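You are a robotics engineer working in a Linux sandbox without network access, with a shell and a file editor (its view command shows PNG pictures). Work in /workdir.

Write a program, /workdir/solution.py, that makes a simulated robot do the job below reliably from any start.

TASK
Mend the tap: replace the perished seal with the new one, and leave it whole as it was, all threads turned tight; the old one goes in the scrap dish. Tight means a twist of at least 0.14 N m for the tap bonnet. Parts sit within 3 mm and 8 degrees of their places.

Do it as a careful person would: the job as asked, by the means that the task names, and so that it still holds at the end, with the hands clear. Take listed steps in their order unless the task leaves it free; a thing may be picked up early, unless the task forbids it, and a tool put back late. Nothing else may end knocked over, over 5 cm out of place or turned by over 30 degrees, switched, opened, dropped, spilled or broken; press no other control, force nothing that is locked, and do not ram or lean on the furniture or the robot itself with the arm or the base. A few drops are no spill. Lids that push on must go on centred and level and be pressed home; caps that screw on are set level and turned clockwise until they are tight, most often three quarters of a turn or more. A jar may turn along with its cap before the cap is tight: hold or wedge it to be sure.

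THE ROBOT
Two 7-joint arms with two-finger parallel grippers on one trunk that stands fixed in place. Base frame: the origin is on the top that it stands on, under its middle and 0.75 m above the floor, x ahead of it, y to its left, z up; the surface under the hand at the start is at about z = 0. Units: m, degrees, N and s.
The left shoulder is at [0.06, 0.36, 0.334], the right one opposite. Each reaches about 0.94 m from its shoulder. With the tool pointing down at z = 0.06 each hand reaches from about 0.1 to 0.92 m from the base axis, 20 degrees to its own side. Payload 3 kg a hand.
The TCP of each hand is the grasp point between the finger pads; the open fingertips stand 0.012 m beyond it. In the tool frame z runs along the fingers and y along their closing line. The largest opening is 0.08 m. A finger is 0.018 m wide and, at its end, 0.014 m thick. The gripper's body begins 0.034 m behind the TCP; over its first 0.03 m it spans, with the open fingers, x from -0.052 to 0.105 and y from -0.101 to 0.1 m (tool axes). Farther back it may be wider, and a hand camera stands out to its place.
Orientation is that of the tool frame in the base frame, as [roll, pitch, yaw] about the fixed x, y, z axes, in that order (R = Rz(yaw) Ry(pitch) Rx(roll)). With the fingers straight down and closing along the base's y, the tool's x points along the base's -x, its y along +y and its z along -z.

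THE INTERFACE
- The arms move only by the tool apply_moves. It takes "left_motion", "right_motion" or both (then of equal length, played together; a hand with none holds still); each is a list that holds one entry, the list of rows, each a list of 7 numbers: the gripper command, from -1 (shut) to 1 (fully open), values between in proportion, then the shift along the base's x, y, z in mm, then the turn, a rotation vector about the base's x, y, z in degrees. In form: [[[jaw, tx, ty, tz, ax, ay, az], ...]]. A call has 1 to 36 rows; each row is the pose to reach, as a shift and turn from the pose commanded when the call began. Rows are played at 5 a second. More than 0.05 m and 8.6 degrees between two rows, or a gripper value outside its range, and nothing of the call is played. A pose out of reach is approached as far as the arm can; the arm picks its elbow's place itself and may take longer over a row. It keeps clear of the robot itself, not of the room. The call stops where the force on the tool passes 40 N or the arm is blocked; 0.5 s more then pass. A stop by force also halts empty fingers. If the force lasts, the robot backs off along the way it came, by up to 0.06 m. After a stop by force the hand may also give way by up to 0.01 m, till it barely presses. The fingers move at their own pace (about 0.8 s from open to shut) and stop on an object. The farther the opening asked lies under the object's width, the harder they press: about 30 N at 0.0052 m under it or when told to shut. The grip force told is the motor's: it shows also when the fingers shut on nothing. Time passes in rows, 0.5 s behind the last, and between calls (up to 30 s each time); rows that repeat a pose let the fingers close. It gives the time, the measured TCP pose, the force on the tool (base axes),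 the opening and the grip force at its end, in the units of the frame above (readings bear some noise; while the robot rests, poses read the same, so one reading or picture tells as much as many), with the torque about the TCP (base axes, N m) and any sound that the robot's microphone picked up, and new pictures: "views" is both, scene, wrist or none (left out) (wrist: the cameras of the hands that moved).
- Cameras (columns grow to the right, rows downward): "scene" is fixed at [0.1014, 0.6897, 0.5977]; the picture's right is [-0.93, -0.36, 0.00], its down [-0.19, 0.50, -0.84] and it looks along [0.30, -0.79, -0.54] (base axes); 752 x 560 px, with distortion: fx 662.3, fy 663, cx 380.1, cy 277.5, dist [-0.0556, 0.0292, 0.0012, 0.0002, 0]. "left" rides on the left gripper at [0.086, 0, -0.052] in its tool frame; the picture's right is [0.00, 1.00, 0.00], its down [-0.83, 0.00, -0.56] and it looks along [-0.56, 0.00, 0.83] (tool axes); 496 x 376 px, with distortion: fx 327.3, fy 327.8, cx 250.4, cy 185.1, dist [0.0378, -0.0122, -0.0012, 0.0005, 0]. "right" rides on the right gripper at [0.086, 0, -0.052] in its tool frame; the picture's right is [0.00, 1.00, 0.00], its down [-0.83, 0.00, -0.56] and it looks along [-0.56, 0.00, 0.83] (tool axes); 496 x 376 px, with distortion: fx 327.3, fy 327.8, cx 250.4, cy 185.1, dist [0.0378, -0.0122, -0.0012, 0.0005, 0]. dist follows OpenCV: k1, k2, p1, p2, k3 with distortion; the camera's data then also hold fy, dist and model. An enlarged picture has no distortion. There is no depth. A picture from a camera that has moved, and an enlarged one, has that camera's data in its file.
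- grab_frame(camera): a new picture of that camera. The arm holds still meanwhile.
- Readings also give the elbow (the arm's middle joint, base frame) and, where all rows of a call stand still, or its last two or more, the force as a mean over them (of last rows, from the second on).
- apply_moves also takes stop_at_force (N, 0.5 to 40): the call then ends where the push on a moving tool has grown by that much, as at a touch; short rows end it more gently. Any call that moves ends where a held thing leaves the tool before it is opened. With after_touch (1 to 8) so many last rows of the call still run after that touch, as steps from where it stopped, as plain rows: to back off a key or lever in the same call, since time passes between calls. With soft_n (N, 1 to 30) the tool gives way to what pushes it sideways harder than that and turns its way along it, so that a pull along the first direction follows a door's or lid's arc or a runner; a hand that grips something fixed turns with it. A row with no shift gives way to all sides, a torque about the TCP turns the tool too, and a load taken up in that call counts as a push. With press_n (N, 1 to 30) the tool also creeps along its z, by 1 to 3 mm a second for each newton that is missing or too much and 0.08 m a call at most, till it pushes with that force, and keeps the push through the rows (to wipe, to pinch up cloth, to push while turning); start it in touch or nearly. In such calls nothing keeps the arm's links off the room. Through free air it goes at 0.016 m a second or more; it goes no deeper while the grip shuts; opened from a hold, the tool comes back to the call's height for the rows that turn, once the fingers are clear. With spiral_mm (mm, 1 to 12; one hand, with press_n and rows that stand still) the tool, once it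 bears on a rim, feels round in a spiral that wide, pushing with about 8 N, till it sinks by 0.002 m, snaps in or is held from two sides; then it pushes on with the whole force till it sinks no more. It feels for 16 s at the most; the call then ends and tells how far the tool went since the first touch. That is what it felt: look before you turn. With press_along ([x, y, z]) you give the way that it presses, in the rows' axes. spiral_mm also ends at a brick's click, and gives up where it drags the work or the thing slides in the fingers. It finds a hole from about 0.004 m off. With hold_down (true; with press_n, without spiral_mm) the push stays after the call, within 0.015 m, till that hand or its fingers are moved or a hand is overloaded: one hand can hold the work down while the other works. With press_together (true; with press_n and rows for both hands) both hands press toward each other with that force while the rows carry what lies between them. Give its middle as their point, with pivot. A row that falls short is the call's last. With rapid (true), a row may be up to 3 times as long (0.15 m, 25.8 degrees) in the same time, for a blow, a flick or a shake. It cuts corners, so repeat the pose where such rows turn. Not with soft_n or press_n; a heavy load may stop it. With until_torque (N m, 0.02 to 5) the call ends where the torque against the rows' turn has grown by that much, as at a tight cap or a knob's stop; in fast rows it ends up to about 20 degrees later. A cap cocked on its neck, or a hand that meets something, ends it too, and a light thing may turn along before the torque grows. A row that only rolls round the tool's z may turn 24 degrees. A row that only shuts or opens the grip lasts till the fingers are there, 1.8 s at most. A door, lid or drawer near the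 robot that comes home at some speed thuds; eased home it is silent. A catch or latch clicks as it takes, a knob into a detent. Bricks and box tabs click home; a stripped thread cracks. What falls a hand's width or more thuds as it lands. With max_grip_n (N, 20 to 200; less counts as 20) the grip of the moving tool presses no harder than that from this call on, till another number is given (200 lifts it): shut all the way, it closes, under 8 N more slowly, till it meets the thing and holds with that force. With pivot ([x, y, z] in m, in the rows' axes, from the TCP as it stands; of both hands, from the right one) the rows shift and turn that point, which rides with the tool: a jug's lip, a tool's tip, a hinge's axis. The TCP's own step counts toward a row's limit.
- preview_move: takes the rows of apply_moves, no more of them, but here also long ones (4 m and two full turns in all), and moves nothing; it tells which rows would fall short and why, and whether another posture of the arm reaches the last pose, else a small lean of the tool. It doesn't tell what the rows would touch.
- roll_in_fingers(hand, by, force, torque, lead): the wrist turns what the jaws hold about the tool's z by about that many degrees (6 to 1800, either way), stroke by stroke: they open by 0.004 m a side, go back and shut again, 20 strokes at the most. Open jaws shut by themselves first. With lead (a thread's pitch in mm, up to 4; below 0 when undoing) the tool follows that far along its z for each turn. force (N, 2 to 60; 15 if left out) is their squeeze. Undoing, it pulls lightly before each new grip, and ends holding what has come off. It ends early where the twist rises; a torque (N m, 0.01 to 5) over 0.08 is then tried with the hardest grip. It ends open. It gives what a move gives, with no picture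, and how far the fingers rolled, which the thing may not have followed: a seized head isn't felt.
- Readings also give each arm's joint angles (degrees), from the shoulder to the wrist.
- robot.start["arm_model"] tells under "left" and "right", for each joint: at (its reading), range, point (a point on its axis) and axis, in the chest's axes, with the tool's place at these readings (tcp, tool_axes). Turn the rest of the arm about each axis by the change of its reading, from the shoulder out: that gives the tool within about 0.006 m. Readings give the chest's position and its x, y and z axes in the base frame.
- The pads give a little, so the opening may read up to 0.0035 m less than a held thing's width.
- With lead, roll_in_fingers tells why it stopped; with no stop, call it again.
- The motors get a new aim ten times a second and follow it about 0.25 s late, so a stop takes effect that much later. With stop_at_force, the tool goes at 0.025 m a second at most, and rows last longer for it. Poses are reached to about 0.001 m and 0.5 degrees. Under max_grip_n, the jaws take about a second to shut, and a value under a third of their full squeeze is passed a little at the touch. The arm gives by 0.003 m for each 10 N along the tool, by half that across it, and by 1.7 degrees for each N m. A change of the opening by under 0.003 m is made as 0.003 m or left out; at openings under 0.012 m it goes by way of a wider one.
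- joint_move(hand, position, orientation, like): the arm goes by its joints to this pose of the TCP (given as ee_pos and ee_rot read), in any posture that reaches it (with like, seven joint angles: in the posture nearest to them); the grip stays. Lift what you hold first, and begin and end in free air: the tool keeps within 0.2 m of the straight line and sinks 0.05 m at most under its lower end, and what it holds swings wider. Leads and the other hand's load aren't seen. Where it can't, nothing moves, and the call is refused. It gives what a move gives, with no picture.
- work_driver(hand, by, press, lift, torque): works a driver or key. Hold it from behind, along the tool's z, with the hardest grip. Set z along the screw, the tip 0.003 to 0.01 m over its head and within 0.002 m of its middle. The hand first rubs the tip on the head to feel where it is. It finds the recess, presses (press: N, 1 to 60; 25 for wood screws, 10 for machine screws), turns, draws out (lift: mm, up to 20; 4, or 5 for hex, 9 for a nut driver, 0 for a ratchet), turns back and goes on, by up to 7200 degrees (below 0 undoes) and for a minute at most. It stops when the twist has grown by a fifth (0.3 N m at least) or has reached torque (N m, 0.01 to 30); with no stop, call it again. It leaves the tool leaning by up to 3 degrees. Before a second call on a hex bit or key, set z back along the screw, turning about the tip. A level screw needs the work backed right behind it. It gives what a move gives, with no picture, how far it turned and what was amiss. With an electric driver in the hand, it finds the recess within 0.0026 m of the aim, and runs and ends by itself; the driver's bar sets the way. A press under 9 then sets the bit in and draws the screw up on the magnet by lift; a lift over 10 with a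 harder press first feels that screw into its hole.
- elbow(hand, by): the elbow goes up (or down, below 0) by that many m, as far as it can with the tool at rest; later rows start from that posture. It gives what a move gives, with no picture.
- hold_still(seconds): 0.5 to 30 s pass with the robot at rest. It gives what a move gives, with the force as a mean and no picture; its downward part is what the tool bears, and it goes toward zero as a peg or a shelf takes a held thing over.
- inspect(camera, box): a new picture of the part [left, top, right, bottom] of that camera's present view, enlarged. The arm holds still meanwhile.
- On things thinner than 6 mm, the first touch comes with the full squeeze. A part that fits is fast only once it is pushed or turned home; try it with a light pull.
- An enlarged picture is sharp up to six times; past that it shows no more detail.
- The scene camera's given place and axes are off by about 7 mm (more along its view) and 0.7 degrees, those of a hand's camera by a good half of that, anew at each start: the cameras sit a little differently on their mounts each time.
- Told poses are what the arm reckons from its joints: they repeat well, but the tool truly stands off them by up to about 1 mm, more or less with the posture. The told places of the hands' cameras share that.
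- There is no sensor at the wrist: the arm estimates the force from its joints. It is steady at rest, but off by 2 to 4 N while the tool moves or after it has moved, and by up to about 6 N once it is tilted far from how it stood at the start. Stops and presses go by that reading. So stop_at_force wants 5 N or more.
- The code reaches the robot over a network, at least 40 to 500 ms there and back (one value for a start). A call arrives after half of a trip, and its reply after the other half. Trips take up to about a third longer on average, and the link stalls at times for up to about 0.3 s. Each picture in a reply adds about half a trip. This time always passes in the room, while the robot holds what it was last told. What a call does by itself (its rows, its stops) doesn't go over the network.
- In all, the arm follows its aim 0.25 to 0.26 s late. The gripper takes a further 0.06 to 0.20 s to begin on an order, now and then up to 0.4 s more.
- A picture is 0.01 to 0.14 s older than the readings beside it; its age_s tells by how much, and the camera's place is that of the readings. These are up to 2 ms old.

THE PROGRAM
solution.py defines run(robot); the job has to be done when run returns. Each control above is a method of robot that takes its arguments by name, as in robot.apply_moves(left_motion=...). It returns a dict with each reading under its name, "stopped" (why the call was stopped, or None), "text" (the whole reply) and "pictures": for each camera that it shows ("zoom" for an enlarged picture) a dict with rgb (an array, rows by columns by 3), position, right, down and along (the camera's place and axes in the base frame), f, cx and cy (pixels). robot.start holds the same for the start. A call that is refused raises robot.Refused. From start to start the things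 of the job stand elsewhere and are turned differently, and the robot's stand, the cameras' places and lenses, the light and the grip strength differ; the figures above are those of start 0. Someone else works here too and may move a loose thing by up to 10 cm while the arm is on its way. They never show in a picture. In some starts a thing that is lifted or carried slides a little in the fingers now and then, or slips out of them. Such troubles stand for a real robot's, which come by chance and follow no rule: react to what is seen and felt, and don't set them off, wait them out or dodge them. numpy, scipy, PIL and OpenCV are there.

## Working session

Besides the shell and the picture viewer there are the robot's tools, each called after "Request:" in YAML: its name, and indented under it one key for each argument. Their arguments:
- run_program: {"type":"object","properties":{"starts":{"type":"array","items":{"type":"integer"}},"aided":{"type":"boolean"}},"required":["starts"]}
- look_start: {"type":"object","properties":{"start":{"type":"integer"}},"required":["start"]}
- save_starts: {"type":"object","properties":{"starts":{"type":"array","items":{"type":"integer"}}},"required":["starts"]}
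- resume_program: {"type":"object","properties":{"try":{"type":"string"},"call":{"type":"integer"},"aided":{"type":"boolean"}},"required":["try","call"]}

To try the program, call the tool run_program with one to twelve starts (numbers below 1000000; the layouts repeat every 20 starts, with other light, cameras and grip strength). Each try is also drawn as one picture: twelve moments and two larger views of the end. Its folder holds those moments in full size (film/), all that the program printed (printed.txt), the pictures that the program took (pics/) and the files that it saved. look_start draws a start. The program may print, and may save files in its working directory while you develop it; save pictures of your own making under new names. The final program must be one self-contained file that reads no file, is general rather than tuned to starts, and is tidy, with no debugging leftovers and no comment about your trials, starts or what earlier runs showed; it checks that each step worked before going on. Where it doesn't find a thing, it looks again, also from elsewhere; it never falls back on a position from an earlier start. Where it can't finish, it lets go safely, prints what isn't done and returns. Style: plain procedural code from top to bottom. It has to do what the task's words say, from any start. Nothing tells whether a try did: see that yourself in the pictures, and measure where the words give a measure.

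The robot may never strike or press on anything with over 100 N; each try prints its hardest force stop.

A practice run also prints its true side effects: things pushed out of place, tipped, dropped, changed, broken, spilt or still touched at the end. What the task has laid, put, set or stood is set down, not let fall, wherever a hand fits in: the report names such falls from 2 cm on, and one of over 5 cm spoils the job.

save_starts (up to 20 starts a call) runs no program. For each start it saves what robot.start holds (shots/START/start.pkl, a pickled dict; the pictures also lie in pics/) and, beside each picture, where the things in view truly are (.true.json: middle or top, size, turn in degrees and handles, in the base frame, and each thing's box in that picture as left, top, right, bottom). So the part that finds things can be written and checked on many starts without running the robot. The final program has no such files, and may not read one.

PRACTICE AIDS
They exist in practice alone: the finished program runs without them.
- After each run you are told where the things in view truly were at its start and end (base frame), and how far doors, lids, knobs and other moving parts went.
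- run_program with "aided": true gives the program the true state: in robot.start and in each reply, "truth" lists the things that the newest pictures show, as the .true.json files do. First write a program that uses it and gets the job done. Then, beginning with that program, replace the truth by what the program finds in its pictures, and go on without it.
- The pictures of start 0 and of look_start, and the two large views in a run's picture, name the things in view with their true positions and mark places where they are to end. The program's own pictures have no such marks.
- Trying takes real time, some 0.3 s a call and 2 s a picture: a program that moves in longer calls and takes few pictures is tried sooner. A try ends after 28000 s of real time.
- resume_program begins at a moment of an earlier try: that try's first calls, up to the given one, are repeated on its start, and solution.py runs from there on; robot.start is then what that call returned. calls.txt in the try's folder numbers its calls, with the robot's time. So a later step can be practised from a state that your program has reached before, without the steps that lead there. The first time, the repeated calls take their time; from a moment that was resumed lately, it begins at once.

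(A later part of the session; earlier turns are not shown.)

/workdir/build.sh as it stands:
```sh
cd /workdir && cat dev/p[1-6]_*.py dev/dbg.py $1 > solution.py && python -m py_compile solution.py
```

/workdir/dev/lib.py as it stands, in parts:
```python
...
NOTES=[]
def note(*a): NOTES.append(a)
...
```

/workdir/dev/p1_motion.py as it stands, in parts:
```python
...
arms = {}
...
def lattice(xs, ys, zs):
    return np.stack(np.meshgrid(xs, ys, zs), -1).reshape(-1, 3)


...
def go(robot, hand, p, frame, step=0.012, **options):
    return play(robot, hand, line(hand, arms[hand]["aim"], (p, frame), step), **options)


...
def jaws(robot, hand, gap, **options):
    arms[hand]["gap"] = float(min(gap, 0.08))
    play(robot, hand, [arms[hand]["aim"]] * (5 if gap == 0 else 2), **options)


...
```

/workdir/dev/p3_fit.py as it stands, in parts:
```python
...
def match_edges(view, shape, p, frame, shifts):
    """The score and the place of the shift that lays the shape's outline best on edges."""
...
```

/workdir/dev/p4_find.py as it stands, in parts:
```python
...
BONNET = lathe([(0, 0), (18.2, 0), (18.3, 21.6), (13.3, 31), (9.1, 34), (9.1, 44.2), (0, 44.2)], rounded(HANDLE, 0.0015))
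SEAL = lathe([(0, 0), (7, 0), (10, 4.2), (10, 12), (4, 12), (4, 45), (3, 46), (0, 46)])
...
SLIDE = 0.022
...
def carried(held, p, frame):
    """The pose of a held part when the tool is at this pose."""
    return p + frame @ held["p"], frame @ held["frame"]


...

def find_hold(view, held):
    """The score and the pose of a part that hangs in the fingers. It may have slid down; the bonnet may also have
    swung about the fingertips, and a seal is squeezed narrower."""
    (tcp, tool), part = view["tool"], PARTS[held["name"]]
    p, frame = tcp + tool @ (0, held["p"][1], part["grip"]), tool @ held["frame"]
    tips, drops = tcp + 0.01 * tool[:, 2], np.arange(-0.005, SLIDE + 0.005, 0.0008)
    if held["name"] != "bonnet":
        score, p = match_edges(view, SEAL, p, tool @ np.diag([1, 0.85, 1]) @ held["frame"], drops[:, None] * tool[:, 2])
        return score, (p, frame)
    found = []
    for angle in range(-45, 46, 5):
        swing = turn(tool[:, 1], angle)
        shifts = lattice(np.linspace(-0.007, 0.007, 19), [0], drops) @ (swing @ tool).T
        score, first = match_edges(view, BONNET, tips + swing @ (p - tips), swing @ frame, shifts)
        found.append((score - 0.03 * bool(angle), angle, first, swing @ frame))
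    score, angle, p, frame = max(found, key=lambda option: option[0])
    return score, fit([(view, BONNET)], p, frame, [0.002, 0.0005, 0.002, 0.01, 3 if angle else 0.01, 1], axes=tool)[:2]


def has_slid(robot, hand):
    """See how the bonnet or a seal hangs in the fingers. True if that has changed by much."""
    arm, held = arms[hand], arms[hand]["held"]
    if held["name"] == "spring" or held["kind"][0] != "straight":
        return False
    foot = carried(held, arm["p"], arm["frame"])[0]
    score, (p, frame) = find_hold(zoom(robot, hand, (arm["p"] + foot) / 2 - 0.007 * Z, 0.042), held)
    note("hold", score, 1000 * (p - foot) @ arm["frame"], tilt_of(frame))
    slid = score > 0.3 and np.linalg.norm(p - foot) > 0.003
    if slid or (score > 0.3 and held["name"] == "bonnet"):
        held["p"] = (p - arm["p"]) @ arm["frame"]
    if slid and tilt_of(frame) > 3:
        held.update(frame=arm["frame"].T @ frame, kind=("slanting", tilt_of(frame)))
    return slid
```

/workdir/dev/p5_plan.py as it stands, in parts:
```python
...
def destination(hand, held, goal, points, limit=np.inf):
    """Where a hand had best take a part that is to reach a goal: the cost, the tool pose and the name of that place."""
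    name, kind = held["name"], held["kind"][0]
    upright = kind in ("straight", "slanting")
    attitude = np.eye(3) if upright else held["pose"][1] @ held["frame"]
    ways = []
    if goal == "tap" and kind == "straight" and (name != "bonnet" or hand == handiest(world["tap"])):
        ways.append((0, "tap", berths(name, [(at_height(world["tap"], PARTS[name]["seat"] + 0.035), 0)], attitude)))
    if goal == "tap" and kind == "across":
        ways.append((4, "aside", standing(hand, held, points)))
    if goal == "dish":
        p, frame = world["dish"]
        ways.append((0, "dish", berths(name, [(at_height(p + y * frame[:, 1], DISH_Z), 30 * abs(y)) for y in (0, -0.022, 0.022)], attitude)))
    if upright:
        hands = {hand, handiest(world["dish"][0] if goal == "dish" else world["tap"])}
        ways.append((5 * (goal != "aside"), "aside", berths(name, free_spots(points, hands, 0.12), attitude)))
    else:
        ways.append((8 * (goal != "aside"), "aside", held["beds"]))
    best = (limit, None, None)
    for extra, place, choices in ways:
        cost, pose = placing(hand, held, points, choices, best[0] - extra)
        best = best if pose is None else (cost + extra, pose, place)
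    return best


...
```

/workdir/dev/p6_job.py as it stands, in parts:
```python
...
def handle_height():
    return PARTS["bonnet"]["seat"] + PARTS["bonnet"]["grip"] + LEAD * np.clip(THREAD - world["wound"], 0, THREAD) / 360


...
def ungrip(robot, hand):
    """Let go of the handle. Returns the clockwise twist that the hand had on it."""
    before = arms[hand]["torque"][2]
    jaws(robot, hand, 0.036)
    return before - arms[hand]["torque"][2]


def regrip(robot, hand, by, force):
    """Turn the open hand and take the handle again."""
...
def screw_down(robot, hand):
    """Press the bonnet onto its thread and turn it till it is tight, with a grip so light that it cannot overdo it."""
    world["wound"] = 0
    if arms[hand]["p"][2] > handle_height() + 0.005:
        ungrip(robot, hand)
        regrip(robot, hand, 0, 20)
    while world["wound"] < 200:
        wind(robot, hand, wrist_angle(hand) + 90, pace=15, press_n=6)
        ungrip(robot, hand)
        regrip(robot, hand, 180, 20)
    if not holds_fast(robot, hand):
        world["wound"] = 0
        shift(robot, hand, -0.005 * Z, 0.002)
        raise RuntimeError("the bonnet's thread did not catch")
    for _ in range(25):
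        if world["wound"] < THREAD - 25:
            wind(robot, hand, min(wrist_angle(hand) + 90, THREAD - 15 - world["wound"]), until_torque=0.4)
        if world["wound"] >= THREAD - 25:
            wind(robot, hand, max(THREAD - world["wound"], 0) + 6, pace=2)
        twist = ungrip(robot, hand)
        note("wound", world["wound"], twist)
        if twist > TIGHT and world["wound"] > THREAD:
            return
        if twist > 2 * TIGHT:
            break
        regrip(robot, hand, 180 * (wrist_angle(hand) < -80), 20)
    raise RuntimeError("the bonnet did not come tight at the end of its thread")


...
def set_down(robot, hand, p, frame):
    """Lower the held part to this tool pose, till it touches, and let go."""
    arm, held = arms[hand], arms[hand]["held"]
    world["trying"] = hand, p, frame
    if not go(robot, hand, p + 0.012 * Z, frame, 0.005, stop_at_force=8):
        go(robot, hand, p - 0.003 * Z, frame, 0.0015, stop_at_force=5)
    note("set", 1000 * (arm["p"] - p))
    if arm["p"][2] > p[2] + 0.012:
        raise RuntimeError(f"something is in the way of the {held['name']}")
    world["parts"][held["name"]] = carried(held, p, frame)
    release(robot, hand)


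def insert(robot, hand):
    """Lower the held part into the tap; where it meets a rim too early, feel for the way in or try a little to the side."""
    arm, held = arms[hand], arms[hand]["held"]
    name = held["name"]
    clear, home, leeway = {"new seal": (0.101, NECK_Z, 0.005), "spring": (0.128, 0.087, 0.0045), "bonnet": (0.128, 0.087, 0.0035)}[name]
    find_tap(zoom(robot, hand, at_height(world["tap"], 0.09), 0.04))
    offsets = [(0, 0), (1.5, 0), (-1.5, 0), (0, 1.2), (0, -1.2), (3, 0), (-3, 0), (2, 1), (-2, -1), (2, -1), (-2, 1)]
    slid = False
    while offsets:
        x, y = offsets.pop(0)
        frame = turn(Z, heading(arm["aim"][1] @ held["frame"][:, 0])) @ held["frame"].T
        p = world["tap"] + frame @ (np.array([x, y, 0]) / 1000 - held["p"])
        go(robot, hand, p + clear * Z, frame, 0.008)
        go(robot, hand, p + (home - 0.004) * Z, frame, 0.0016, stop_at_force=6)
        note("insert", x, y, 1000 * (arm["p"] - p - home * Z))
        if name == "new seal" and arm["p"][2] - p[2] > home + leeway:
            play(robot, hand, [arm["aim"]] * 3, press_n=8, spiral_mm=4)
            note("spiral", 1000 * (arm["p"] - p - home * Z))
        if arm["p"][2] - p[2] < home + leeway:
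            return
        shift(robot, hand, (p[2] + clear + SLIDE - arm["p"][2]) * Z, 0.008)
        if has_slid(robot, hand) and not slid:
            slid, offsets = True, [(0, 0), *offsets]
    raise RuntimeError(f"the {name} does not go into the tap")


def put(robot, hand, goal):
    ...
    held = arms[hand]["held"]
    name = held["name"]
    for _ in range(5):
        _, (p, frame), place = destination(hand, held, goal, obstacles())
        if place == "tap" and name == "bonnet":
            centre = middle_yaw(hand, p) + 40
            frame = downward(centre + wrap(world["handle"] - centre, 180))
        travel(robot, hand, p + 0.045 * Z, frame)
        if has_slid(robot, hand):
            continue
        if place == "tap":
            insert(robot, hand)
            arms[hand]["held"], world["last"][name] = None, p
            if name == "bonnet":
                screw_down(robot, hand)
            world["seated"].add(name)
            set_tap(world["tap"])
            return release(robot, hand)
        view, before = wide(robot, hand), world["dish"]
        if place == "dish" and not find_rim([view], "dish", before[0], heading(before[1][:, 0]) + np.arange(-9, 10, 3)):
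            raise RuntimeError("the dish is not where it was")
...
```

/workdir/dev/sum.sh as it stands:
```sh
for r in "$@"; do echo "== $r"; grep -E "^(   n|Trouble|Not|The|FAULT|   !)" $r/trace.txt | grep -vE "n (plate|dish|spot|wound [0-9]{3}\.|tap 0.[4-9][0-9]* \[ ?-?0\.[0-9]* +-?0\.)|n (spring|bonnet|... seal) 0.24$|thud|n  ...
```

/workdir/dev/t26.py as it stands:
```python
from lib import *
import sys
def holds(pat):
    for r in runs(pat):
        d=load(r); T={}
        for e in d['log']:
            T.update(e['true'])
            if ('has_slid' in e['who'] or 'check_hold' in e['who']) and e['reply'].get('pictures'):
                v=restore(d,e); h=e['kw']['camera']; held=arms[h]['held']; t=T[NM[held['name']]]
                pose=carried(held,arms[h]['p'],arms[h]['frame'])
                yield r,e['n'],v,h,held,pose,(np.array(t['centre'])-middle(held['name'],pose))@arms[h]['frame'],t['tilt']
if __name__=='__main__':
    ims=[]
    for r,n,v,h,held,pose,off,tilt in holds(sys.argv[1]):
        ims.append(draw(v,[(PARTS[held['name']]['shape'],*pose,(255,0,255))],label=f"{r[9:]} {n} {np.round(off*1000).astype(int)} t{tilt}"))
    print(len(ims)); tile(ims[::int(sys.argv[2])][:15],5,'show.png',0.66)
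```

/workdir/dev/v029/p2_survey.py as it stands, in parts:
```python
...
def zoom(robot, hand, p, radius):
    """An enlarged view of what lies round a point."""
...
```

View /workdir/pics/show.png

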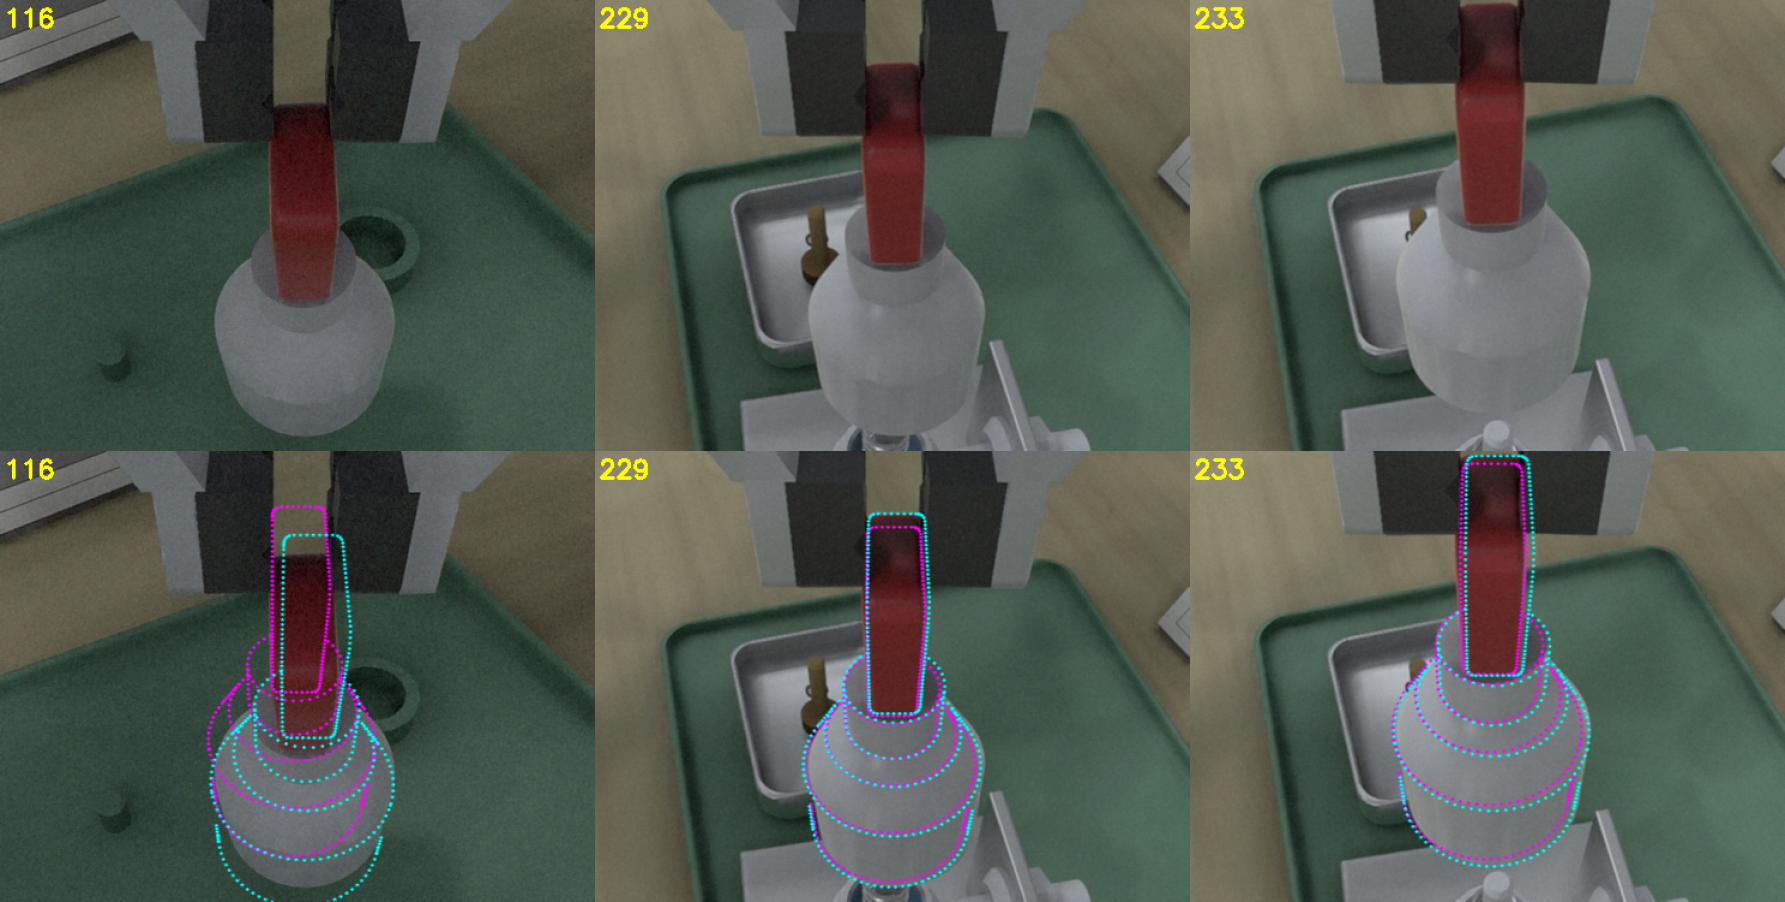

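```bash
cd /workdir/dev; export OMP_NUM_THREADS=1 OPENBLAS_NUM_THREADS=1; python - <<'E'
s=open('p4_find.py').read()
i=s.index('def find_hold')
s=s[:i]+'''def has_slid(robot, hand):
    """See how the bonnet or a seal (squeezed narrower) hangs in the fingers. True if it has slid.
    A bonnet that has slid is held too weakly to be fitted."""
    arm, held = arms[hand], arms[hand]["held"]
    if held["name"] == "spring" or held["kind"][0] != "straight":
        return False
    tool, (foot, frame) = arm["frame"], carried(held, arm["p"], arm["frame"])
    view = zoom(robot, hand, (arm["p"] + foot) / 2 - 0.007 * Z, 0.042)
    drops = np.arange(-0.005, SLIDE + 0.005, 0.0008)
    if held["name"] == "bonnet":
        score, p = match_edges(view, BONNET, foot, frame, lattice(np.linspace(-0.004, 0.004, 11), [0], drops) @ tool.T)
        p = fit([(view, BONNET)], p, frame, [0.002, 0.0005, 0.002, 0.01, 0.01, 1], axes=tool)[0]
    else:
        score, p = match_edges(view, SEAL, foot, tool @ np.diag([1, 0.85, 1]) @ held["frame"], drops[:, None] * tool[:, 2])
    note("hold", score, 1000 * (p - foot) @ tool)
    slid = score > 0.3 and np.linalg.norm(p - foot) > 0.003
    if held["name"] == "bonnet" and (slid or score < 0.3):
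        held["kind"] = ("slid",)
    elif held["name"] == "bonnet" or slid:
        held["p"] = (p - arm["p"]) @ tool
    return slid or held["kind"][0] == "slid"
'''
open('p4_find.py','w').write(s)

s=open('p5_plan.py').read()
s=s.replace('upright = kind in ("straight", "slanting")','upright = kind in ("straight", "slanting", "slid")')
open('p5_plan.py','w').write(s)

s=open('p6_job.py').read()
s=s.replace('''    if arms[hand]["p"][2] > handle_height() + 0.005:
        ungrip(robot, hand)
        regrip(robot, hand, 0, 20)
''','')
s=s.replace('''    if not go(robot, hand, p + 0.012 * Z, frame, 0.005, stop_at_force=8):''','''    leeway = 0.012 + SLIDE * (held["kind"][0] == "slid")
    if not go(robot, hand, p + leeway * Z, frame, 0.005, stop_at_force=8):''')
s=s.replace('''    if arm["p"][2] > p[2] + 0.012:''','''    if arm["p"][2] > p[2] + leeway:''')
s=s.replace('''feel for the way in or try a little to the side."""''','''feel for the way in or try a little to the side.
    False if it has slid in the fingers meanwhile."""''')
s=s.replace('''    offsets = [(0, 0), (1.5, 0), (-1.5, 0), (0, 1.2), (0, -1.2), (3, 0), (-3, 0), (2, 1), (-2, -1), (2, -1), (-2, 1)]
    slid = False
    while offsets:
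        x, y = offsets.pop(0)
''','''    for x, y in ((0, 0), (1.5, 0), (-1.5, 0), (0, 1.2), (0, -1.2), (3, 0), (-3, 0), (2, 1), (-2, -1), (2, -1), (-2, 1)):
''')
s=s.replace('''        if arm["p"][2] - p[2] < home + leeway:
            return
''','''        if arm["p"][2] - p[2] < home + leeway:
            return True
''')
s=s.replace('''        if has_slid(robot, hand) and not slid:
            slid, offsets = True, [(0, 0), *offsets]
''','''        if has_slid(robot, hand):
            return False
''')
s=s.replace('''        if has_slid(robot, hand):
            continue
        if place == "tap":
            insert(robot, hand)
''','''        if has_slid(robot, hand) or (place == "tap" and not insert(robot, hand)):
            continue
        if place == "tap":
''')
open('p6_job.py','w').write(s)
E
cat > t27.py <<'E'
from t26 import *
import lib
good=[]
for pat in sys.argv[1:]:
  for r,n,v,h,held,pose,off,tilt in holds(pat):
    lib.zoom=lambda *a:v
    s=has_slid(None,h); _,sc,d=NOTES[-1]
    if s or np.linalg.norm(off)>0.0025 or sc<0.42: print(r,n,held['name'],s,'%.2f'%sc,'true',np.round(off*1000),tilt,'est',np.round(d,1))
    else: good.append([sc,*(d-off*1000)])
print(len(good),np.mean(good,0),np.std(good,0),np.min(good,0),np.max(good,0))
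E
python t27.py "033_*" "028_*" "027_*" "030_*"
```

```text
033_start2 213 bonnet True 0.34 true [ 5.  1. 23.] 14 est [-5.4  0.1 22.7]
033_start2 215 bonnet True 0.33 true [11.  1.  0.] 14 est [-4.   0.2  3.7]
033_start2 217 bonnet False 0.35 true [16.  1. -4.] 14 est [ 0.2 -0.  -0. ]
033_start2 220 bonnet True 0.34 true [15.  1. -2.] 13 est [-2.4  0.   2. ]
033_start2 222 bonnet True 0.34 true [17.  1. -5.] 13 est [-4.5 -0.2 15.3]
033_start2 225 bonnet True 0.31 true [ 23.   1. -21.] 14 est [-3.3  0.   2.5]
033_start2 270 old seal True 0.63 true [ 1. -0. 20.] 1 est [-0.  -0.  19.8]
033_start2 307 new seal True 0.47 true [ 0.  0. 20.] 0 est [-0.  -0.  20.6]
033_start2 342 bonnet True 0.54 true [ 0. -0. 18.] 0 est [ 0.6  0.3 18.9]
033_start8 116 bonnet True 0.33 true [ 6. -2. 21.] 9 est [ 4.3 -0.4 25.5]
033_start8 118 bonnet True 0.35 true [14. -2. -5.] 9 est [-3.7 -0.2 14.4]
033_start8 120 bonnet False 0.31 true [ 18.  -1. -19.] 9 est [-1.1  0.   0.9]
033_start8 123 bonnet True 0.33 true [ 18.  -1. -19.] 9 est [ 2.7 -0.2 -4. ]
033_start8 126 bonnet True 0.32 true [ 18.  -1. -19.] 9 est [ 1.6 -0.1 -3. ]
033_start8 130 bonnet False 0.33 true [ 18.  -1. -19.] 9 est [ 0.9  0.  -2.3]
033_start8 133 bonnet True 0.30 true [ 17.   0. -15.] 9 est [ 6.7  0.2 -9.6]
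033_start8 171 old seal True 0.62 true [-0. -0. 20.] 0 est [ 0.  -0.  19.8]
033_start8 192 new seal True 0.54 true [ 0.  1. 19.] 0 est [-0. -0. 19.]
033_start8 229 bonnet True 0.43 true [-0. -1. 22.] 2 est [-4.  -0.5 26.8]
033_start8 231 bonnet True 0.44 true [ 1. -1. -1.] 2 est [-3.7  0.   4.4]
033_start8 233 bonnet False 0.44 true [ 5. -1. -5.] 2 est [ 0.4 -0.  -0.5]
033_start8 453 bonnet True 0.54 true [ 1. -0. 19.] 0 est [ 0.7 -0.1 19.3]
033_start8 527 bonnet True 0.57 true [-0.  0. 20.] 0 est [-0.2  0.  20.1]
033_start8 529 bonnet True 0.49 true [-0. -1.  2.] 1 est [-0.5 -0.5  3.4]
033_start8 536 bonnet True 0.51 true [-2. -0. -1.] 4 est [-4.2  0.1  2.1]
033_start8 540 bonnet False 0.48 true [ 1.  0. -3.] 7 est [-2.  0.  1.]
033_start8 544 bonnet True 0.42 true [ 1.  1. -4.] 10 est [-3.8  0.1  2.2]
033_start8 548 bonnet False 0.41 true [ 5. -0. -1.] 11 est [-1.  -0.3 -0.2]
033_start8 552 bonnet True 0.38 true [ 1.  0. -1.] 19 est [-0.9 -0.3  7.2]
028_start8 206 bonnet True 0.48 true [-0. -1. 21.] 1 est [-0.8 -0.4 21.2]
028_start8 210 bonnet True 0.50 true [-1.  0. 11.] 1 est [-1.1 -0.3 11.3]
29 [ 0.5314 -0.2384  0.2032  0.0196] [0.0331 0.5944 0.4109 0.3707] [ 0.4432 -1.1829 -1.1405 -0.8818] [0.5706 1.3354 0.8707 0.6052]
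```

```bash
cd /workdir/dev; export OMP_NUM_THREADS=1 OPENBLAS_NUM_THREADS=1; python - <<'E'
s=open('p4_find.py').read()
i=s.index('    slid = score > 0.3')
s=s[:i]+'''    slid = score > 0.25 and np.linalg.norm(p - foot) > 0.003
    if slid and held["name"] == "bonnet":
        held["kind"] = ("slid",)
    elif slid or (score > 0.35 and held["name"] == "bonnet"):
        held["p"] = (p - arm["p"]) @ tool
    return slid
'''
open('p4_find.py','w').write(s)
E
cat > fault3.py <<'E'

# ======== development only: take things 20 mm higher than the program thinks, as after a slide
_run_f, _shift = _run, shift
def _run(spy):
    global shift
    done = set()
    def shift(robot, hand, by, *a, **k):
        arm = arms[hand]; held = arm["held"]
        import inspect as _in
        st = _in.stack(0)
        if held and st[1].function == "pick" and held["kind"][0] == "straight":
            key = held["name"], st[2].frame.f_locals["goal"]
            if key not in done:
                done.add(key)
                d = 0.007 if held["name"] == "spring" else 0.015 if key == ("bonnet", "aside") else 0.02
                arm["held"] = None
                jaws(robot, hand, 0.03); _shift(robot, hand, d * Z); jaws(robot, hand, 0)
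                arm["held"] = held; by = by - d * Z
                print("FAULT", held["name"])
        return _shift(robot, hand, by, *a, **k)
    _run_f(spy)
E
sh /workdir/build.sh dev/fault3.py
```

```text
(no output)
```

Request:
run_program:
  starts: [2,5,8,13,16,23]
  aided: true

```text
start 2: the program ran to its end; ended at 587 s after 277 calls; force stops 0; side effects: none; picture: runs/035_start2/film.png
truly, at the start (base frame, m): tap stand middle [0.251, -0.014, 0.049], turned -77.0 degrees; new seal middle [0.198, -0.262, 0.028], turned 49.0 degrees; tap bonnet middle [0.243, -0.016, 0.117], turned -77.0 degrees; tap scrap top [0.163, 0.138, 0.009], turned -81.0 degrees; tap leaflet middle [0.525, -0.027, 0.133], turned -92.0 degrees
truly, at the end (base frame, m): tap stand middle [0.25, -0.014, 0.049], turned -77.0 degrees; tap bonnet middle [0.243, -0.016, 0.117], turned -78.0 degrees; perished seal middle [0.163, 0.136, 0.032], turned -60.0 degrees; tap scrap top [0.163, 0.138, 0.009], turned -81.0 degrees
Trouble: the spring does not go into the tap
FAULT bonnet
The tap is mended.
real s 955 cpu 21

start 5: the program ran to its end; ended at 609 s after 271 calls; force stops 0; side effects: none; picture: runs/035_start5/film.png
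truly, at the start (base frame, m): tap stand middle [0.333, -0.021, 0.049], turned -105.0 degrees; new seal middle [0.188, -0.037, 0.023], turned -108.0 degrees; tap bonnet middle [0.325, -0.019, 0.117], turned -105.0 degrees; tap scrap top [0.263, 0.14, 0.009], turned -86.0 degrees; tap leaflet middle [0.577, 0.058, 0.133], turned -91.0 degrees
truly, at the end (base frame, m): tap stand middle [0.33, -0.02, 0.049], turned -107.0 degrees; tap bonnet middle [0.323, -0.018, 0.117], turned -109.0 degrees; perished seal middle [0.264, 0.139, 0.032], turned -105.0 degrees; tap scrap top [0.264, 0.14, 0.009], turned -86.0 degrees
Trouble: the spring does not go into the tap
FAULT bonnet
The tap is mended.
real s 935 cpu 20

start 8: the program ran to its end; ended at 671 s after 271 calls; force stops 0; side effects: none; picture: runs/035_start8/film.png
truly, at the start (base frame, m): tap stand middle [0.308, -0.007, 0.049], turned -106.0 degrees; new seal middle [0.231, -0.213, 0.028], turned -160.0 degrees; tap bonnet middle [0.301, -0.005, 0.117], turned -106.0 degrees; tap scrap top [0.294, 0.14, 0.009], turned -92.0 degrees; tap leaflet middle [0.61, -0.038, 0.133], turned -84.0 degrees; tap kit tray middle [0.333, -0.032, 0.007], turned -92.0 degrees
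truly, at the end (base frame, m): tap stand middle [0.308, -0.007, 0.049], turned -107.0 degrees; tap bonnet middle [0.301, -0.005, 0.117], turned -109.0 degrees; perished seal middle [0.292, 0.14, 0.032], turned -107.0 degrees; tap scrap top [0.294, 0.14, 0.009], turned -92.0 degrees
Trouble: the spring does not go into the tap
FAULT bonnet
The tap is mended.
real s 1096 cpu 22

start 13: the program ran to its end; ended at 870 s after 359 calls; force stops 0; side effects: none; picture: runs/035_start13/film.png
truly, at the start (base frame, m): tap stand middle [0.226, 0.008, 0.049], turned -82.0 degrees; new seal middle [0.147, -0.056, 0.028], turned 56.0 degrees; tap bonnet middle [0.218, 0.007, 0.117], turned -82.0 degrees; tap leaflet middle [0.507, 0.05, 0.133], turned -88.0 degrees; tap kit tray middle [0.23, 0.023, 0.007], turned -81.0 degrees
truly, at the end (base frame, m): tap stand middle [0.225, 0.006, 0.049], turned -81.0 degrees; tap spring middle [0.217, 0.006, 0.098], turned -156.0 degrees; tap bonnet middle [0.217, 0.005, 0.117], turned -82.0 degrees; perished seal middle [0.16, 0.162, 0.032], turned -128.0 degrees; tap scrap top [0.159, 0.184, 0.009], turned -81.0 degrees
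Trouble: the spring slipped out of the fingers
FAULT bonnet
The tap is mended.
real s 1279 cpu 65

start 16: the program ran to its end; ended at 612 s after 265 calls; force stops 0; side effects: none; picture: runs/035_start16/film.png
truly, at the start (base frame, m): tap stand middle [0.343, 0.137, 0.049], turned -88.0 degrees; new seal middle [0.246, 0.22, 0.028], turned 104.0 degrees; tap bonnet middle [0.335, 0.137, 0.117], turned -88.0 degrees; tap scrap top [0.273, 0.307, 0.009], turned -84.0 degrees; tap leaflet middle [0.609, 0.097, 0.133], turned -94.0 degrees; tap kit tray middle [0.335, 0.143, 0.007], turned -84.0 degrees; scrap dish middle [0.273, 0.307, 0.016], turned -84.0 degrees
truly, at the end (base frame, m): tap stand middle [0.343, 0.137, 0.049], turned -88.0 degrees; new seal middle [0.336, 0.137, 0.098], turned 106.0 degrees; tap spring middle [0.336, 0.137, 0.098], turned -116.0 degrees; tap bonnet middle [0.335, 0.137, 0.117], turned -89.0 degrees; perished seal middle [0.275, 0.31, 0.032], turned -13.0 degrees; tap scrap top [0.273, 0.308, 0.009], turned -84.0 degrees
Trouble: the spring does not go into the tap
FAULT bonnet
The tap is mended.
real s 959 cpu 19

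start 23: the program ran to its end; ended at 559 s after 258 calls; force stops 1, the hardest at 40 N; side effects: none; picture: runs/035_start23/film.png
truly, at the start (base frame, m): tap stand middle [0.234, 0.003, 0.049], turned -99.0 degrees; new seal middle [0.156, -0.141, 0.028], turned -98.0 degrees; tap bonnet middle [0.227, 0.004, 0.117], turned -99.0 degrees; tap scrap top [0.192, 0.2, 0.009], turned -89.0 degrees; tap leaflet middle [0.523, 0.041, 0.133], turned -89.0 degrees; tap kit tray middle [0.241, 0.031, 0.007], turned -89.0 degrees
truly, at the end (base frame, m): tap stand middle [0.234, 0.003, 0.049], turned -98.0 degrees; new seal middle [0.227, 0.004, 0.098], turned -97.0 degrees; tap spring middle [0.226, 0.004, 0.098], turned -1.0 degrees; tap bonnet middle [0.226, 0.004, 0.117], turned -99.0 degrees; perished seal middle [0.191, 0.178, 0.032], turned -55.0 degrees; tap scrap top [0.192, 0.2, 0.009], turned -89.0 degrees
Trouble: the spring slipped out of the fingers
FAULT bonnet
The tap is mended.
real s 881 cpu 40
```

```bash
cd /workdir; W=2400 sh dev/sum.sh runs/035_start2 runs/035_start13 runs/035_start23 runs/035_start5; grep -n "40 N\|force on the tool" runs/035_start23/trace.txt | head
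```

```text
== runs/035_start2
tap 0.55 [3.71 2.89]|FAULT bonnet|hold 0.56 [-0.27 -0.3 19.75]|set [-0.4 -0.3 20.8]|bonnet 0.6|seated 0.85|FAULT spring|set [ 0.4 -0.1 6.8]|spring 0.7|tap 0.6 [-1.11 -0.05]|seated 0.6 1.0 0.67 0.12|FAULT old seal|hold 0.6 [-0. -0. 20.6]|hold 0.57 [-0. -0. -0.2]|set [ 0.33 -0.04 -0.5 ]|old seal 0.58|new seal 0.65|set [ 0.5 -0.1 0.3]|new seal 0.6|new seal 0.58|FAULT new seal|hold 0.5 [ 0. 0. 19.8]|hold 0.5 [-0. -0. -0.2]|insert 0 0 [ 0.33 0.01 -0.2 ]|seated 0.63 0.0 0.54 0.0|spring 0.71|FAULT spring|insert 0 0 [-0.17 -0.89 6.4 ]|insert 1.5 0 [-0.02 -0.58 6.6 ]|insert -1.5 0 [-0.02 -0. 6.5 ]|insert 0 1.2 [ 0.22 -0.23 6.5 ]|insert 0 -1.2 [ 0.24 -0.15 6.5 ]|insert 3 0 [ 0.33 -0.57 38.1 ]|insert -3 0 [ 0.92 -0.51 38.2 ]|insert 2 1 [ 0.24 -0.35 38.2 ]|insert -2 -1 [ 0.42 -0.34 38.4 ]|insert 2 -1 [-0.14 -0.08 6.5 ]|insert -2 1 [ 0.7 -0.31 38. ]|Trouble: the spring does not go into the tap|set [-0.2 -0.3 6.6]|spring 0.71|spring 0.7|insert 0 0 [ 0.03 -0.05 -0.4 ]|seated 0.52|bonnet 0.58|FAULT bonnet|hold 0.54 [-0.22 -0.17 19.32]|set [ 0. -0.3 20.2]|bonnet 0.59|bonnet 0.58|hold 0.49 [ 0.35 0.18 -0.93]|insert 0 0 [ 0.11 -0.24 1.23]|wound 1024.0 0.02|wound 1085.0 0.35|The tap is mended.|

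== runs/035_start13
tap 0.56 [9.67 5.3 ]|FAULT bonnet|hold 0.54 [-1.000e-02 -2.200e-01 1.957e+01]|set [ 0.1 0.6 20.3]|bonnet 0.61|tap 0.51 [-1.09 -0.97]|seated 0.55|FAULT spring|set [ 0.2 -0. 6.7]|spring 0.67|seated 0.55 1.0 0.62 0.08|FAULT old seal|hold 0.63 [-0. 0. 20.6]|hold 0.6 [-0. -0. -0.2]|set [ 0.2 0.62 -0.5 ]|old seal 0.68|new seal 0.67|FAULT new seal|hold 0.51 [-0. -0. 19.]|hold 0.55 [ 0. -0. -0.2]|insert 0 0 [ 0.7 -0.63 0.9 ]|seated 0.56 0.0 0.54 0.0|spring 0.65|FAULT spring|insert 0 0 [ 0.09 -0.69 7.4 ]|insert 1.5 0 [ 0.64 -0.41 7.6 ]|insert -1.5 0 [ 0.44 -0.68 7.5 ]|insert 0 1.2 [ 0.2 -0.44 7.4 ]|insert 0 -1.2 [ 0.08 -0.85 7.5 ]|insert 3 0 [-0.1 -0.32 39.6 ]|insert -3 0 [ 0.29 -0.37 38.5 ]|insert 2 1 [ 0.72 -0.61 39. ]|insert -2 -1 [ 0.17 -0.58 7.6 ]|insert 2 -1 [ 0.2 -0.54 7.3 ]|insert -2 1 [ 0.48 0.05 37.5 ]|Trouble: the spring does not go into the tap|set [-0.3 -0.5 8.8]|spring 0.63|spring 0.61|Trouble: the spring slipped out of the fingers|spring 0.57|spring 0.6|Trouble: the spring slipped out of the fingers|spring 0.55|spring 0.57|set [-0.01 -0.44 -0.28]| ! [left hand out of reach, approached as far as the arm can: row 1]|spring 0.68|spring 0.64|set [ 0.02 -0.42 1.05]|spring 0.67|spring 0.66|insert 0 0 [ 0.7 -0.45 -0.2 ]|tap 0.38 [-0.08 -0.3 ]|seated 0.39|bonnet 0.6|FAULT bonnet|hold 0.57 [-0.14 0.07 20.2 ]|set [ 0. -0.3 20.1]|bonnet 0.58|bonnet 0.57|hold 0.44 [ 0. -0.03 -0.47]|insert 0 0 [-0. 0.1 0.87]|wound 1085.3 0.53|The tap is mended.|

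== runs/035_start23
tap 0.55 [ 6.37 -0.28]|FAULT bonnet|hold 0.53 [ 0.58 -0.16 20. ]|set [ 0.1 0.2 20.2]|bonnet 0.59|seated 0.77|FAULT spring|set [-0.1 -0.3 7.3]|spring 0.71|seated 0.53 1.0 0.58 0.12|FAULT old seal|hold 0.56 [ 0. -0. 20.6]|hold 0.57 [ 0. -0. -0.2]|set [ 0.07 0.16 -0.5 ]|old seal 0.68|new seal 0.7|FAULT new seal|hold 0.52 [ 0. -0. 19.]|hold 0.52 [-0. 0. 0.6]|insert 0 0 [ 0.08 -0.23 0.6 ]|seated 0.47 0.0 0.5 0.0|spring 0.71|FAULT spring|Trouble: the spring slipped out of the fingers|seated 0.0426|spring 0.68|spring 0.69| ! [stopped in row 14 (right hand): the force on the tool passed its limit at 40 N (the readings are from afte|set [ 0.07 0.21 -1.3 ]|spring 0.67|spring 0.64|set [-0.07 -0.62 0.78]|spring 0.64|spring 0.67|insert 0 0 [ 0.27 -0.23 0.3 ]|seated 0.38|bonnet 0.58|FAULT bonnet|hold 0.54 [-0.86 -0.08 20.61]|set [-0.2 0.3 20. ]|bonnet 0.58|bonnet 0.59|hold 0.44 [ 0.3 -0.01 -0.83]|insert 0 0 [-0.38 -0.2 0.33]|wound 1085.3 0.39|The tap is mended.|

== runs/035_start5
tap 0.56 [-3.59 1.65]|FAULT bonnet|hold 0.6 [-0.62 -0.41 20.53]|set [ 0. -0.2 20.2]|bonnet 0.63|tap 0.45 [-1.72 0.87]|seated 0.83|FAULT spring|set [ 0.1 -0.4 7.2]|spring 0.69|seated 0.58 1.0 0.67 0.12|FAULT old seal|hold 0.62 [-0. -0. 19.]|hold 0.59 [-0. 0. 0.6]|set [ 0.04 -0.02 1.4 ]|old seal 0.55| ! [right hand out of reach, approached as far as the arm can: row 1]|new seal 0.61|FAULT new seal|hold 0.51 [-0. 0. 19.8]|hold 0.49 [ 0. -0. -0.2]|insert 0 0 [ 0.3 -0.12 0.4 ]|seated 0.59 0.0 0.5 0.0|spring 0.67|FAULT spring|insert 0 0 [ 0.42 -0.65 7.1 ]|insert 1.5 0 [-0.13 0.14 37.7 ]|insert -1.5 0 [-0.03 -0.13 7.3 ]|insert 0 1.2 [ 0.53 -0.29 7.2 ]|insert 0 -1.2 [ 0.31 -0.31 7.1 ]|insert 3 0 [-0.07 -0.57 39. ]|insert -3 0 [ 1.02 -0.32 38.8 ]|insert 2 1 [ 0.45 -0.96 39.2 ]|insert -2 -1 [ 0.7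 -0.83 7.2 ]|insert 2 -1 [ 0.73 -1.29 38.2 ]|insert -2 1 [ 0.41 -0.5 7.2 ]|Trouble: the spring does not go into the tap|set [-0.5 0.1 7.2]| ! [left hand out of reach, approached as far as the arm can: row 1]|spring 0.64|spring 0.65|insert 0 0 [ 0.25 -0.56 -0.1 ]|seated 0.61|bonnet 0.59|FAULT bonnet|hold 0.56 [ 0.03 -0.17 20.18]|set [-0.4 -0.1 19.9]|bonnet 0.59|bonnet 0.6|hold 0.5 [-0.05 -0.05 -0.17]|insert 0 0 [ 0.21 -0.37 -0.03]|wound 1085.1 0.49|The tap is mended.|

211:   ! ['stopped in row 14 (right hand): the force on the tool passed its limit at 40 N (the readings are from after the stop); the commanded pose is now the measured one']
```

```bash
cd /workdir; sed -n 180,218p runs/035_start23/trace.txt | cut -c1-230; echo; grep -n "slipped" runs/035_start13/trace.txt
```

```text
#132 256s bring/let_go/park r [0.4, -0.5604, 0.4202] [-180.0, 0.2, 179.9] F [1.0, -0.5, 0.5] Tz -0.09 o 0.0161 0.1 j [-30, -30, -1, 135, 0, 74, -30] 
#133 263s bring/seek/travel r [0.2273, 0.0044, 0.1678] [180.0, 0.0, -180.0] F [-0.5, 0.1, 0.5] Tz 0.08 o 0.0598 0.1 j [-3, -21, 73, 154, 34, 38, 41] 
#134 bring/seek/zoom inspect right
   n tap 0.59 [-0.24 -0.18]
   n seated 0.0426
#135 268s bring/seek/survey r [0.3803, -0.2998, 0.53] [-180.0, -30.0, -180.0] F [-0.5, -1.3, 0.7] Tz 0.1 o 0.0797 0.1 j [-7, -20, 12, 108, 6, 122, 5] 
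#136 271s bring/seek/survey l [0.3793, 0.3001, 0.53] [-179.7, -30.1, -179.9] F [1.5, 1.0, -0.2] Tz 0.2 o 0.0799 0.1 j [6, -20, 1, 108, 5, 121, 8] 
#137 bring/seek/survey/wide grab_frame left
#138 bring/seek/survey/wide grab_frame right
   n plate 0.67
   n dish 0.7
#139 bring/seek/candidates/zoom inspect left
#140 bring/seek/zoom inspect left
#141 bring/seek/zoom inspect right
   n spring 0.68
   n plan right ('loose', 0) 5.23 19.12 aside
#142 280s bring/look_at/travel/park l [0.3999, 0.5603, 0.4198] [-179.8, 0.1, -179.9] F [-0.7, 1.3, 0.0] Tz 0.22 o 0.0799 0.1 j [-4, -32, -22, 135, -12, 76, -20] 
#143 286s bring/look_at/travel r [0.1661, 0.0997, 0.082] [-180.0, -0.1, -105.1] F [-0.4, -1.3, 1.1] Tz 0.06 o 0.0598 0.0 j [29, 23, 43, 140, -36, 27, 28] 
#144 bring/look_at/zoom inspect right
   n spring 0.69
   n plan right ('loose', 0) 5.73 19.12 aside
#145 291s bring/pick/travel r [0.1677, 0.0995, 0.0636] [-180.0, -0.1, -105.1] F [-1.1, -0.4, 0.0] Tz 0.11 o 0.0408 0.0 j [32, 26, 39, 140, -40, 25, 30] 
#146 295s bring/pick/go r [0.1678, 0.0998, 0.0182] [179.9, -0.1, -105.2] F [0.5, -0.3, 1.1] Tz 0.15 o 0.0408 0.2 j [39, 32, 30, 136, -48, 22, 36] 
#147 297s bring/pick/jaws r [0.1678, 0.0998, 0.0181] [179.9, -0.1, -105.1] F [0.5, -0.4, 1.1] Tz 0.15 o 0.0218 29.8 j [39, 32, 30, 136, -48, 22, 36] 
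#148 299s bring/pick/shift/shift/go r [0.1682, 0.0997, 0.0785] [179.9, -0.1, -105.2] F [0.4, -0.1, 0.3] Tz -0.14 o 0.0218 30.7 j [30, 23, 42, 140, -36, 26, 28] 
#149 307s bring/put/travel r [0.3898, -0.2078, 0.1091] [180.0, 0.2, -13.1] F [0.1, 0.1, 1.1] Tz 0.17 o 0.0218 30.2 j [10, -2, 15, 163, 2, 19, -144] 
#150 309s bring/put/travel r [0.4025, -0.2728, 0.0582] [179.9, 0.0, 29.9] F [0.5, -0.2, 1.0] Tz 0.14 o 0.0218 30.1 j [1, 9, 10, 163, -11, 8, -188] 
#151 bring/put/wide grab_frame right
   n spot 0.0 0.0
#152 312s bring/put/set_down/go r [0.4023, -0.273, 0.0257] [179.9, 0.0, 29.9] F [0.6, -0.3, 0.2] Tz 0.11 o 0.0218 29.9 j [8, 17, 2, 161, -17, 2, -183] 
#153 315s bring/put/set_down/go r [0.4025, -0.2727, 0.0122] [-180.0, 0.0, 29.9] F [-1.0, -0.2, 2.3] Tz 0.16 o 0.0218 30.1 j [10, 20, 0, 160, -18, 0, -182] STOP
   ! ['stopped in row 14 (right hand): the force on the tool passed its limit at 40 N (the readings are from after the stop); the commanded pose is now the measured one']
   n set [ 0.07  0.21 -1.3 ]
#154 316s bring/put/set_down/release/jaws r [0.4024, -0.2727, 0.0122] [-180.0, 0.0, 29.9] F [-0.4, -0.5, 0.9] Tz 0.16 o 0.0379 0.1 j [10, 20, 0, 160, -18, 0, -182] 
#155 318s bring/put/set_down/release/shift/shift/go r [0.4024, -0.2728, 0.0571] [-180.0, 0.0, 29.9] F [0.1, -0.7, 0.7] Tz -0.06 o 0.0379 0.1 j [0, 9, 11, 163, -13, 8, -186] 
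#156 319s bring/look_at/travel r [0.4036, -0.2721, 0.0765] [-180.0, 0.0, 29.9] F [0.3, -0.2, 0.0] Tz -0.1 o 0.0598 0.0 j [-4, 5, 16, 164, -6, 12, -191] 
#157 bring/look_at/zoom inspect right
   n spring 0.67
   n plan right ('across', -33, 180, 0.018) 1.58 8.02 aside

272:Trouble: the spring slipped out of the fingers
311:Trouble: the spring slipped out of the fingers
```

```bash
cd /workdir; n=$(grep -n "slipped" runs/035_start13/trace.txt | head -1 | cut -d: -f1); sed -n "$((n-10)),$((n+42))p" runs/035_start13/trace.txt | cut -c1-200
```

```text
#192 440s bring/look_at/travel l [0.4165, -0.2721, 0.0809] [-179.8, 0.0, 135.2] F [-0.9, 1.1, -1.1] Tz 0.16 o 0.0601 0.0 j [33, 57, 37, 80, -38, 56, 34] 
#193 bring/look_at/zoom inspect left
   n spring 0.61
   n plan left ('straight', 0) 0.26 0.55 tap
#194 443s bring/pick/travel l [0.415, -0.2724, 0.0659] [-179.8, 0.0, 135.2] F [-0.6, 1.0, -1.3] Tz 0.1 o 0.03 0.0 j [34, 58, 36, 80, -38, 54, 34] 
#195 447s bring/pick/go l [0.4149, -0.2722, 0.0214] [-179.8, 0.0, 135.2] F [-0.4, 0.7, 0.0] Tz 0.36 o 0.03 0.0 j [36, 63, 34, 77, -39, 51, 35] 
#196 449s bring/pick/jaws l [0.4149, -0.2721, 0.0211] [-179.8, 0.0, 135.2] F [-0.5, 0.7, 0.0] Tz 0.36 o 0.0129 28.0 j [36, 63, 34, 77, -39, 51, 35] 
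#197 451s bring/pick/shift/shift/go l [0.4153, -0.2722, 0.0813] [-179.8, 0.1, 135.2] F [-0.6, 0.3, -1.5] Tz -0.13 o 0.0133 0.1 j [33, 57, 37, 80, -38, 56, 34] 
#198 453s bring/put/travel l [0.415, -0.2718, 0.163] [-179.8, 0.0, 135.2] F [0.4, 0.4, -0.6] Tz 0.12 o 0.0 22.0 j [32, 50, 40, 81, -34, 62, 33] STOP
   ! ['heard: thud', 'stopped in row 5 (left hand): the held thing left the tool; the commanded pose is now the measured one']
Trouble: the spring slipped out of the fingers
#199 454s bring/let_go/release/jaws l [0.4149, -0.2721, 0.1631] [-179.8, 0.0, 135.2] F [-0.2, 0.3, -0.1] Tz 0.11 o 0.016 0.2 j [32, 50, 40, 81, -34, 62, 33] 
#200 456s bring/let_go/release/shift/shift/go l [0.415, -0.2713, 0.2085] [-179.8, 0.0, 135.2] F [-1.4, -0.4, -1.7] Tz -0.07 o 0.016 0.1 j [31, 46, 41, 80, -31, 66, 32] 
#201 463s bring/let_go/park l [0.4, 0.5601, 0.4206] [-179.8, 0.2, 179.9] F [-1.6, 0.1, 0.1] Tz -0.15 o 0.016 0.2 j [-30, -30, -1, 135, 0, 75, -30] 
#202 467s bring/seek/survey l [0.3297, 0.2197, 0.5301] [179.7, -30.0, -179.9] F [-2.0, 1.0, -1.1] Tz 0.06 o 0.08 0.1 j [-20, -30, 28, 112, 17, 124, 8] 
#203 470s bring/seek/survey r [0.3296, -0.2203, 0.5302] [-179.9, -29.9, 179.8] F [0.9, -2.0, -0.2] Tz 0.19 o 0.0796 0.0 j [0, -26, 14, 113, 14, 122, 16] 
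#204 bring/seek/survey/wide grab_frame left
#205 bring/seek/survey/wide grab_frame right
   n plate 0.71
   n dish 0.67
#206 bring/seek/candidates/zoom inspect left
#207 bring/seek/zoom inspect left
#208 bring/seek/zoom inspect right
   n spring 0.24
#209 bring/seek/zoom inspect left
#210 bring/seek/zoom inspect right
   n spring 0.24
#211 bring/seek/zoom inspect left
#212 bring/seek/zoom inspect right
   n spring 0.24
#213 bring/seek/zoom inspect left
#214 bring/seek/zoom inspect right
   n spring 0.24
#215 bring/seek/candidates/zoom inspect right
#216 bring/seek/zoom inspect left
#217 bring/seek/zoom inspect right
   n spring 0.57
   n plan right ('across', -25, 180, 0.018) 2.77 11.52 aside
#218 492s bring/look_at/travel/park l [0.4005, 0.5604, 0.4198] [-179.8, 0.0, -180.0] F [-0.9, 0.2, -0.9] Tz 0.09 o 0.08 0.0 j [-29, -30, -1, 135, 0, 75, -30] 
#219 500s bring/look_at/travel r [0.3989, -0.2552, 0.0771] [-180.0, -0.1, -40.3] F [0.1, -0.8, 1.2] Tz 0.32 o 0.0605 0.1 j [36, 5, -17, 164, 6, 12, -127] 
#220 bring/look_at/zoom inspect right
   n spring 0.6
   n plan right ('across', -25, 180, 0.018) 1.83 11.52 aside
#221 507s bring/pick/travel r [0.4173, -0.272, 0.0567] [-179.6, 24.9, -39.8] F [-0.2, 0.8, 1.3] Tz 0.34 o 0.0296 0.0 j [20, 14, -10, 148, 35, 40, -162] 
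#222 511s bring/pick/go r [0.403, -0.2603, 0.0157] [179.9, 24.9, -40.0] F [-0.3, -0.9, -0.1] Tz 0.32 o 0.0296 0.0 j [20, 21, -6, 148, 42, 34, -166] 
#223 513s bring/pick/jaws r [0.4031, -0.2603, 0.0157] [179.9, 24.9, -40.0] F [-0.2, -0.7, 0.2] Tz 0.32 o 0.0129 27.6 j [20, 21, -6, 148, 42, 34, -166] 
#224 515s bring/pick/shift/shift/go r [0.4224, -0.2764, 0.0705] [179.9, 24.9, -40.0] F [0.1, -1.4, 0.7] Tz 0.06 o 0.0129 28.2 j [19, 12, -11, 148, 32, 42, -159] 
#225 521s bring/put/travel r [0.3724, -0.086, 0.2609] [180.0, 7.7, -115.7] F [-0.1, -0.7, -0.8] Tz 0.19 o 0.0 22.1 j [15, -22, 26, 153, 20, 42, -38] STOP
   ! ['heard: thud', 'stopped in row 23 (right hand): the held thing left the tool; the commanded pose is now the measured one']
Trouble: the spring slipped out of the fingers
#226 522s bring/let_go/release/jaws r [0.3725, -0.0861, 0.2607] [-180.0, 7.7, -115.6] F [0.1, -1.0, -0.7] Tz 0.19 o 0.016 0.1 j [15, -22, 26, 153, 20, 42, -38] 
#227 524s bring/let_go/release/shift/shift/go r [0.3696, -0.0911, 0.3057] [-180.0, 7.8, -115.6] F [0.8, -1.5, -0.4] Tz 0.1 o 0.016 0.0 j [16, -28, 24, 151, 19, 50, -38] 
#228 529s bring/let_go/park r [0.4, -0.5601, 0.4202] [-179.9, -0.2, -180.0] F [-0.3, -0.5, 0.8] Tz 0.3 o 0.016 0.0 j [-24, -30, -5, 135, -3, 75, -28] 
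```

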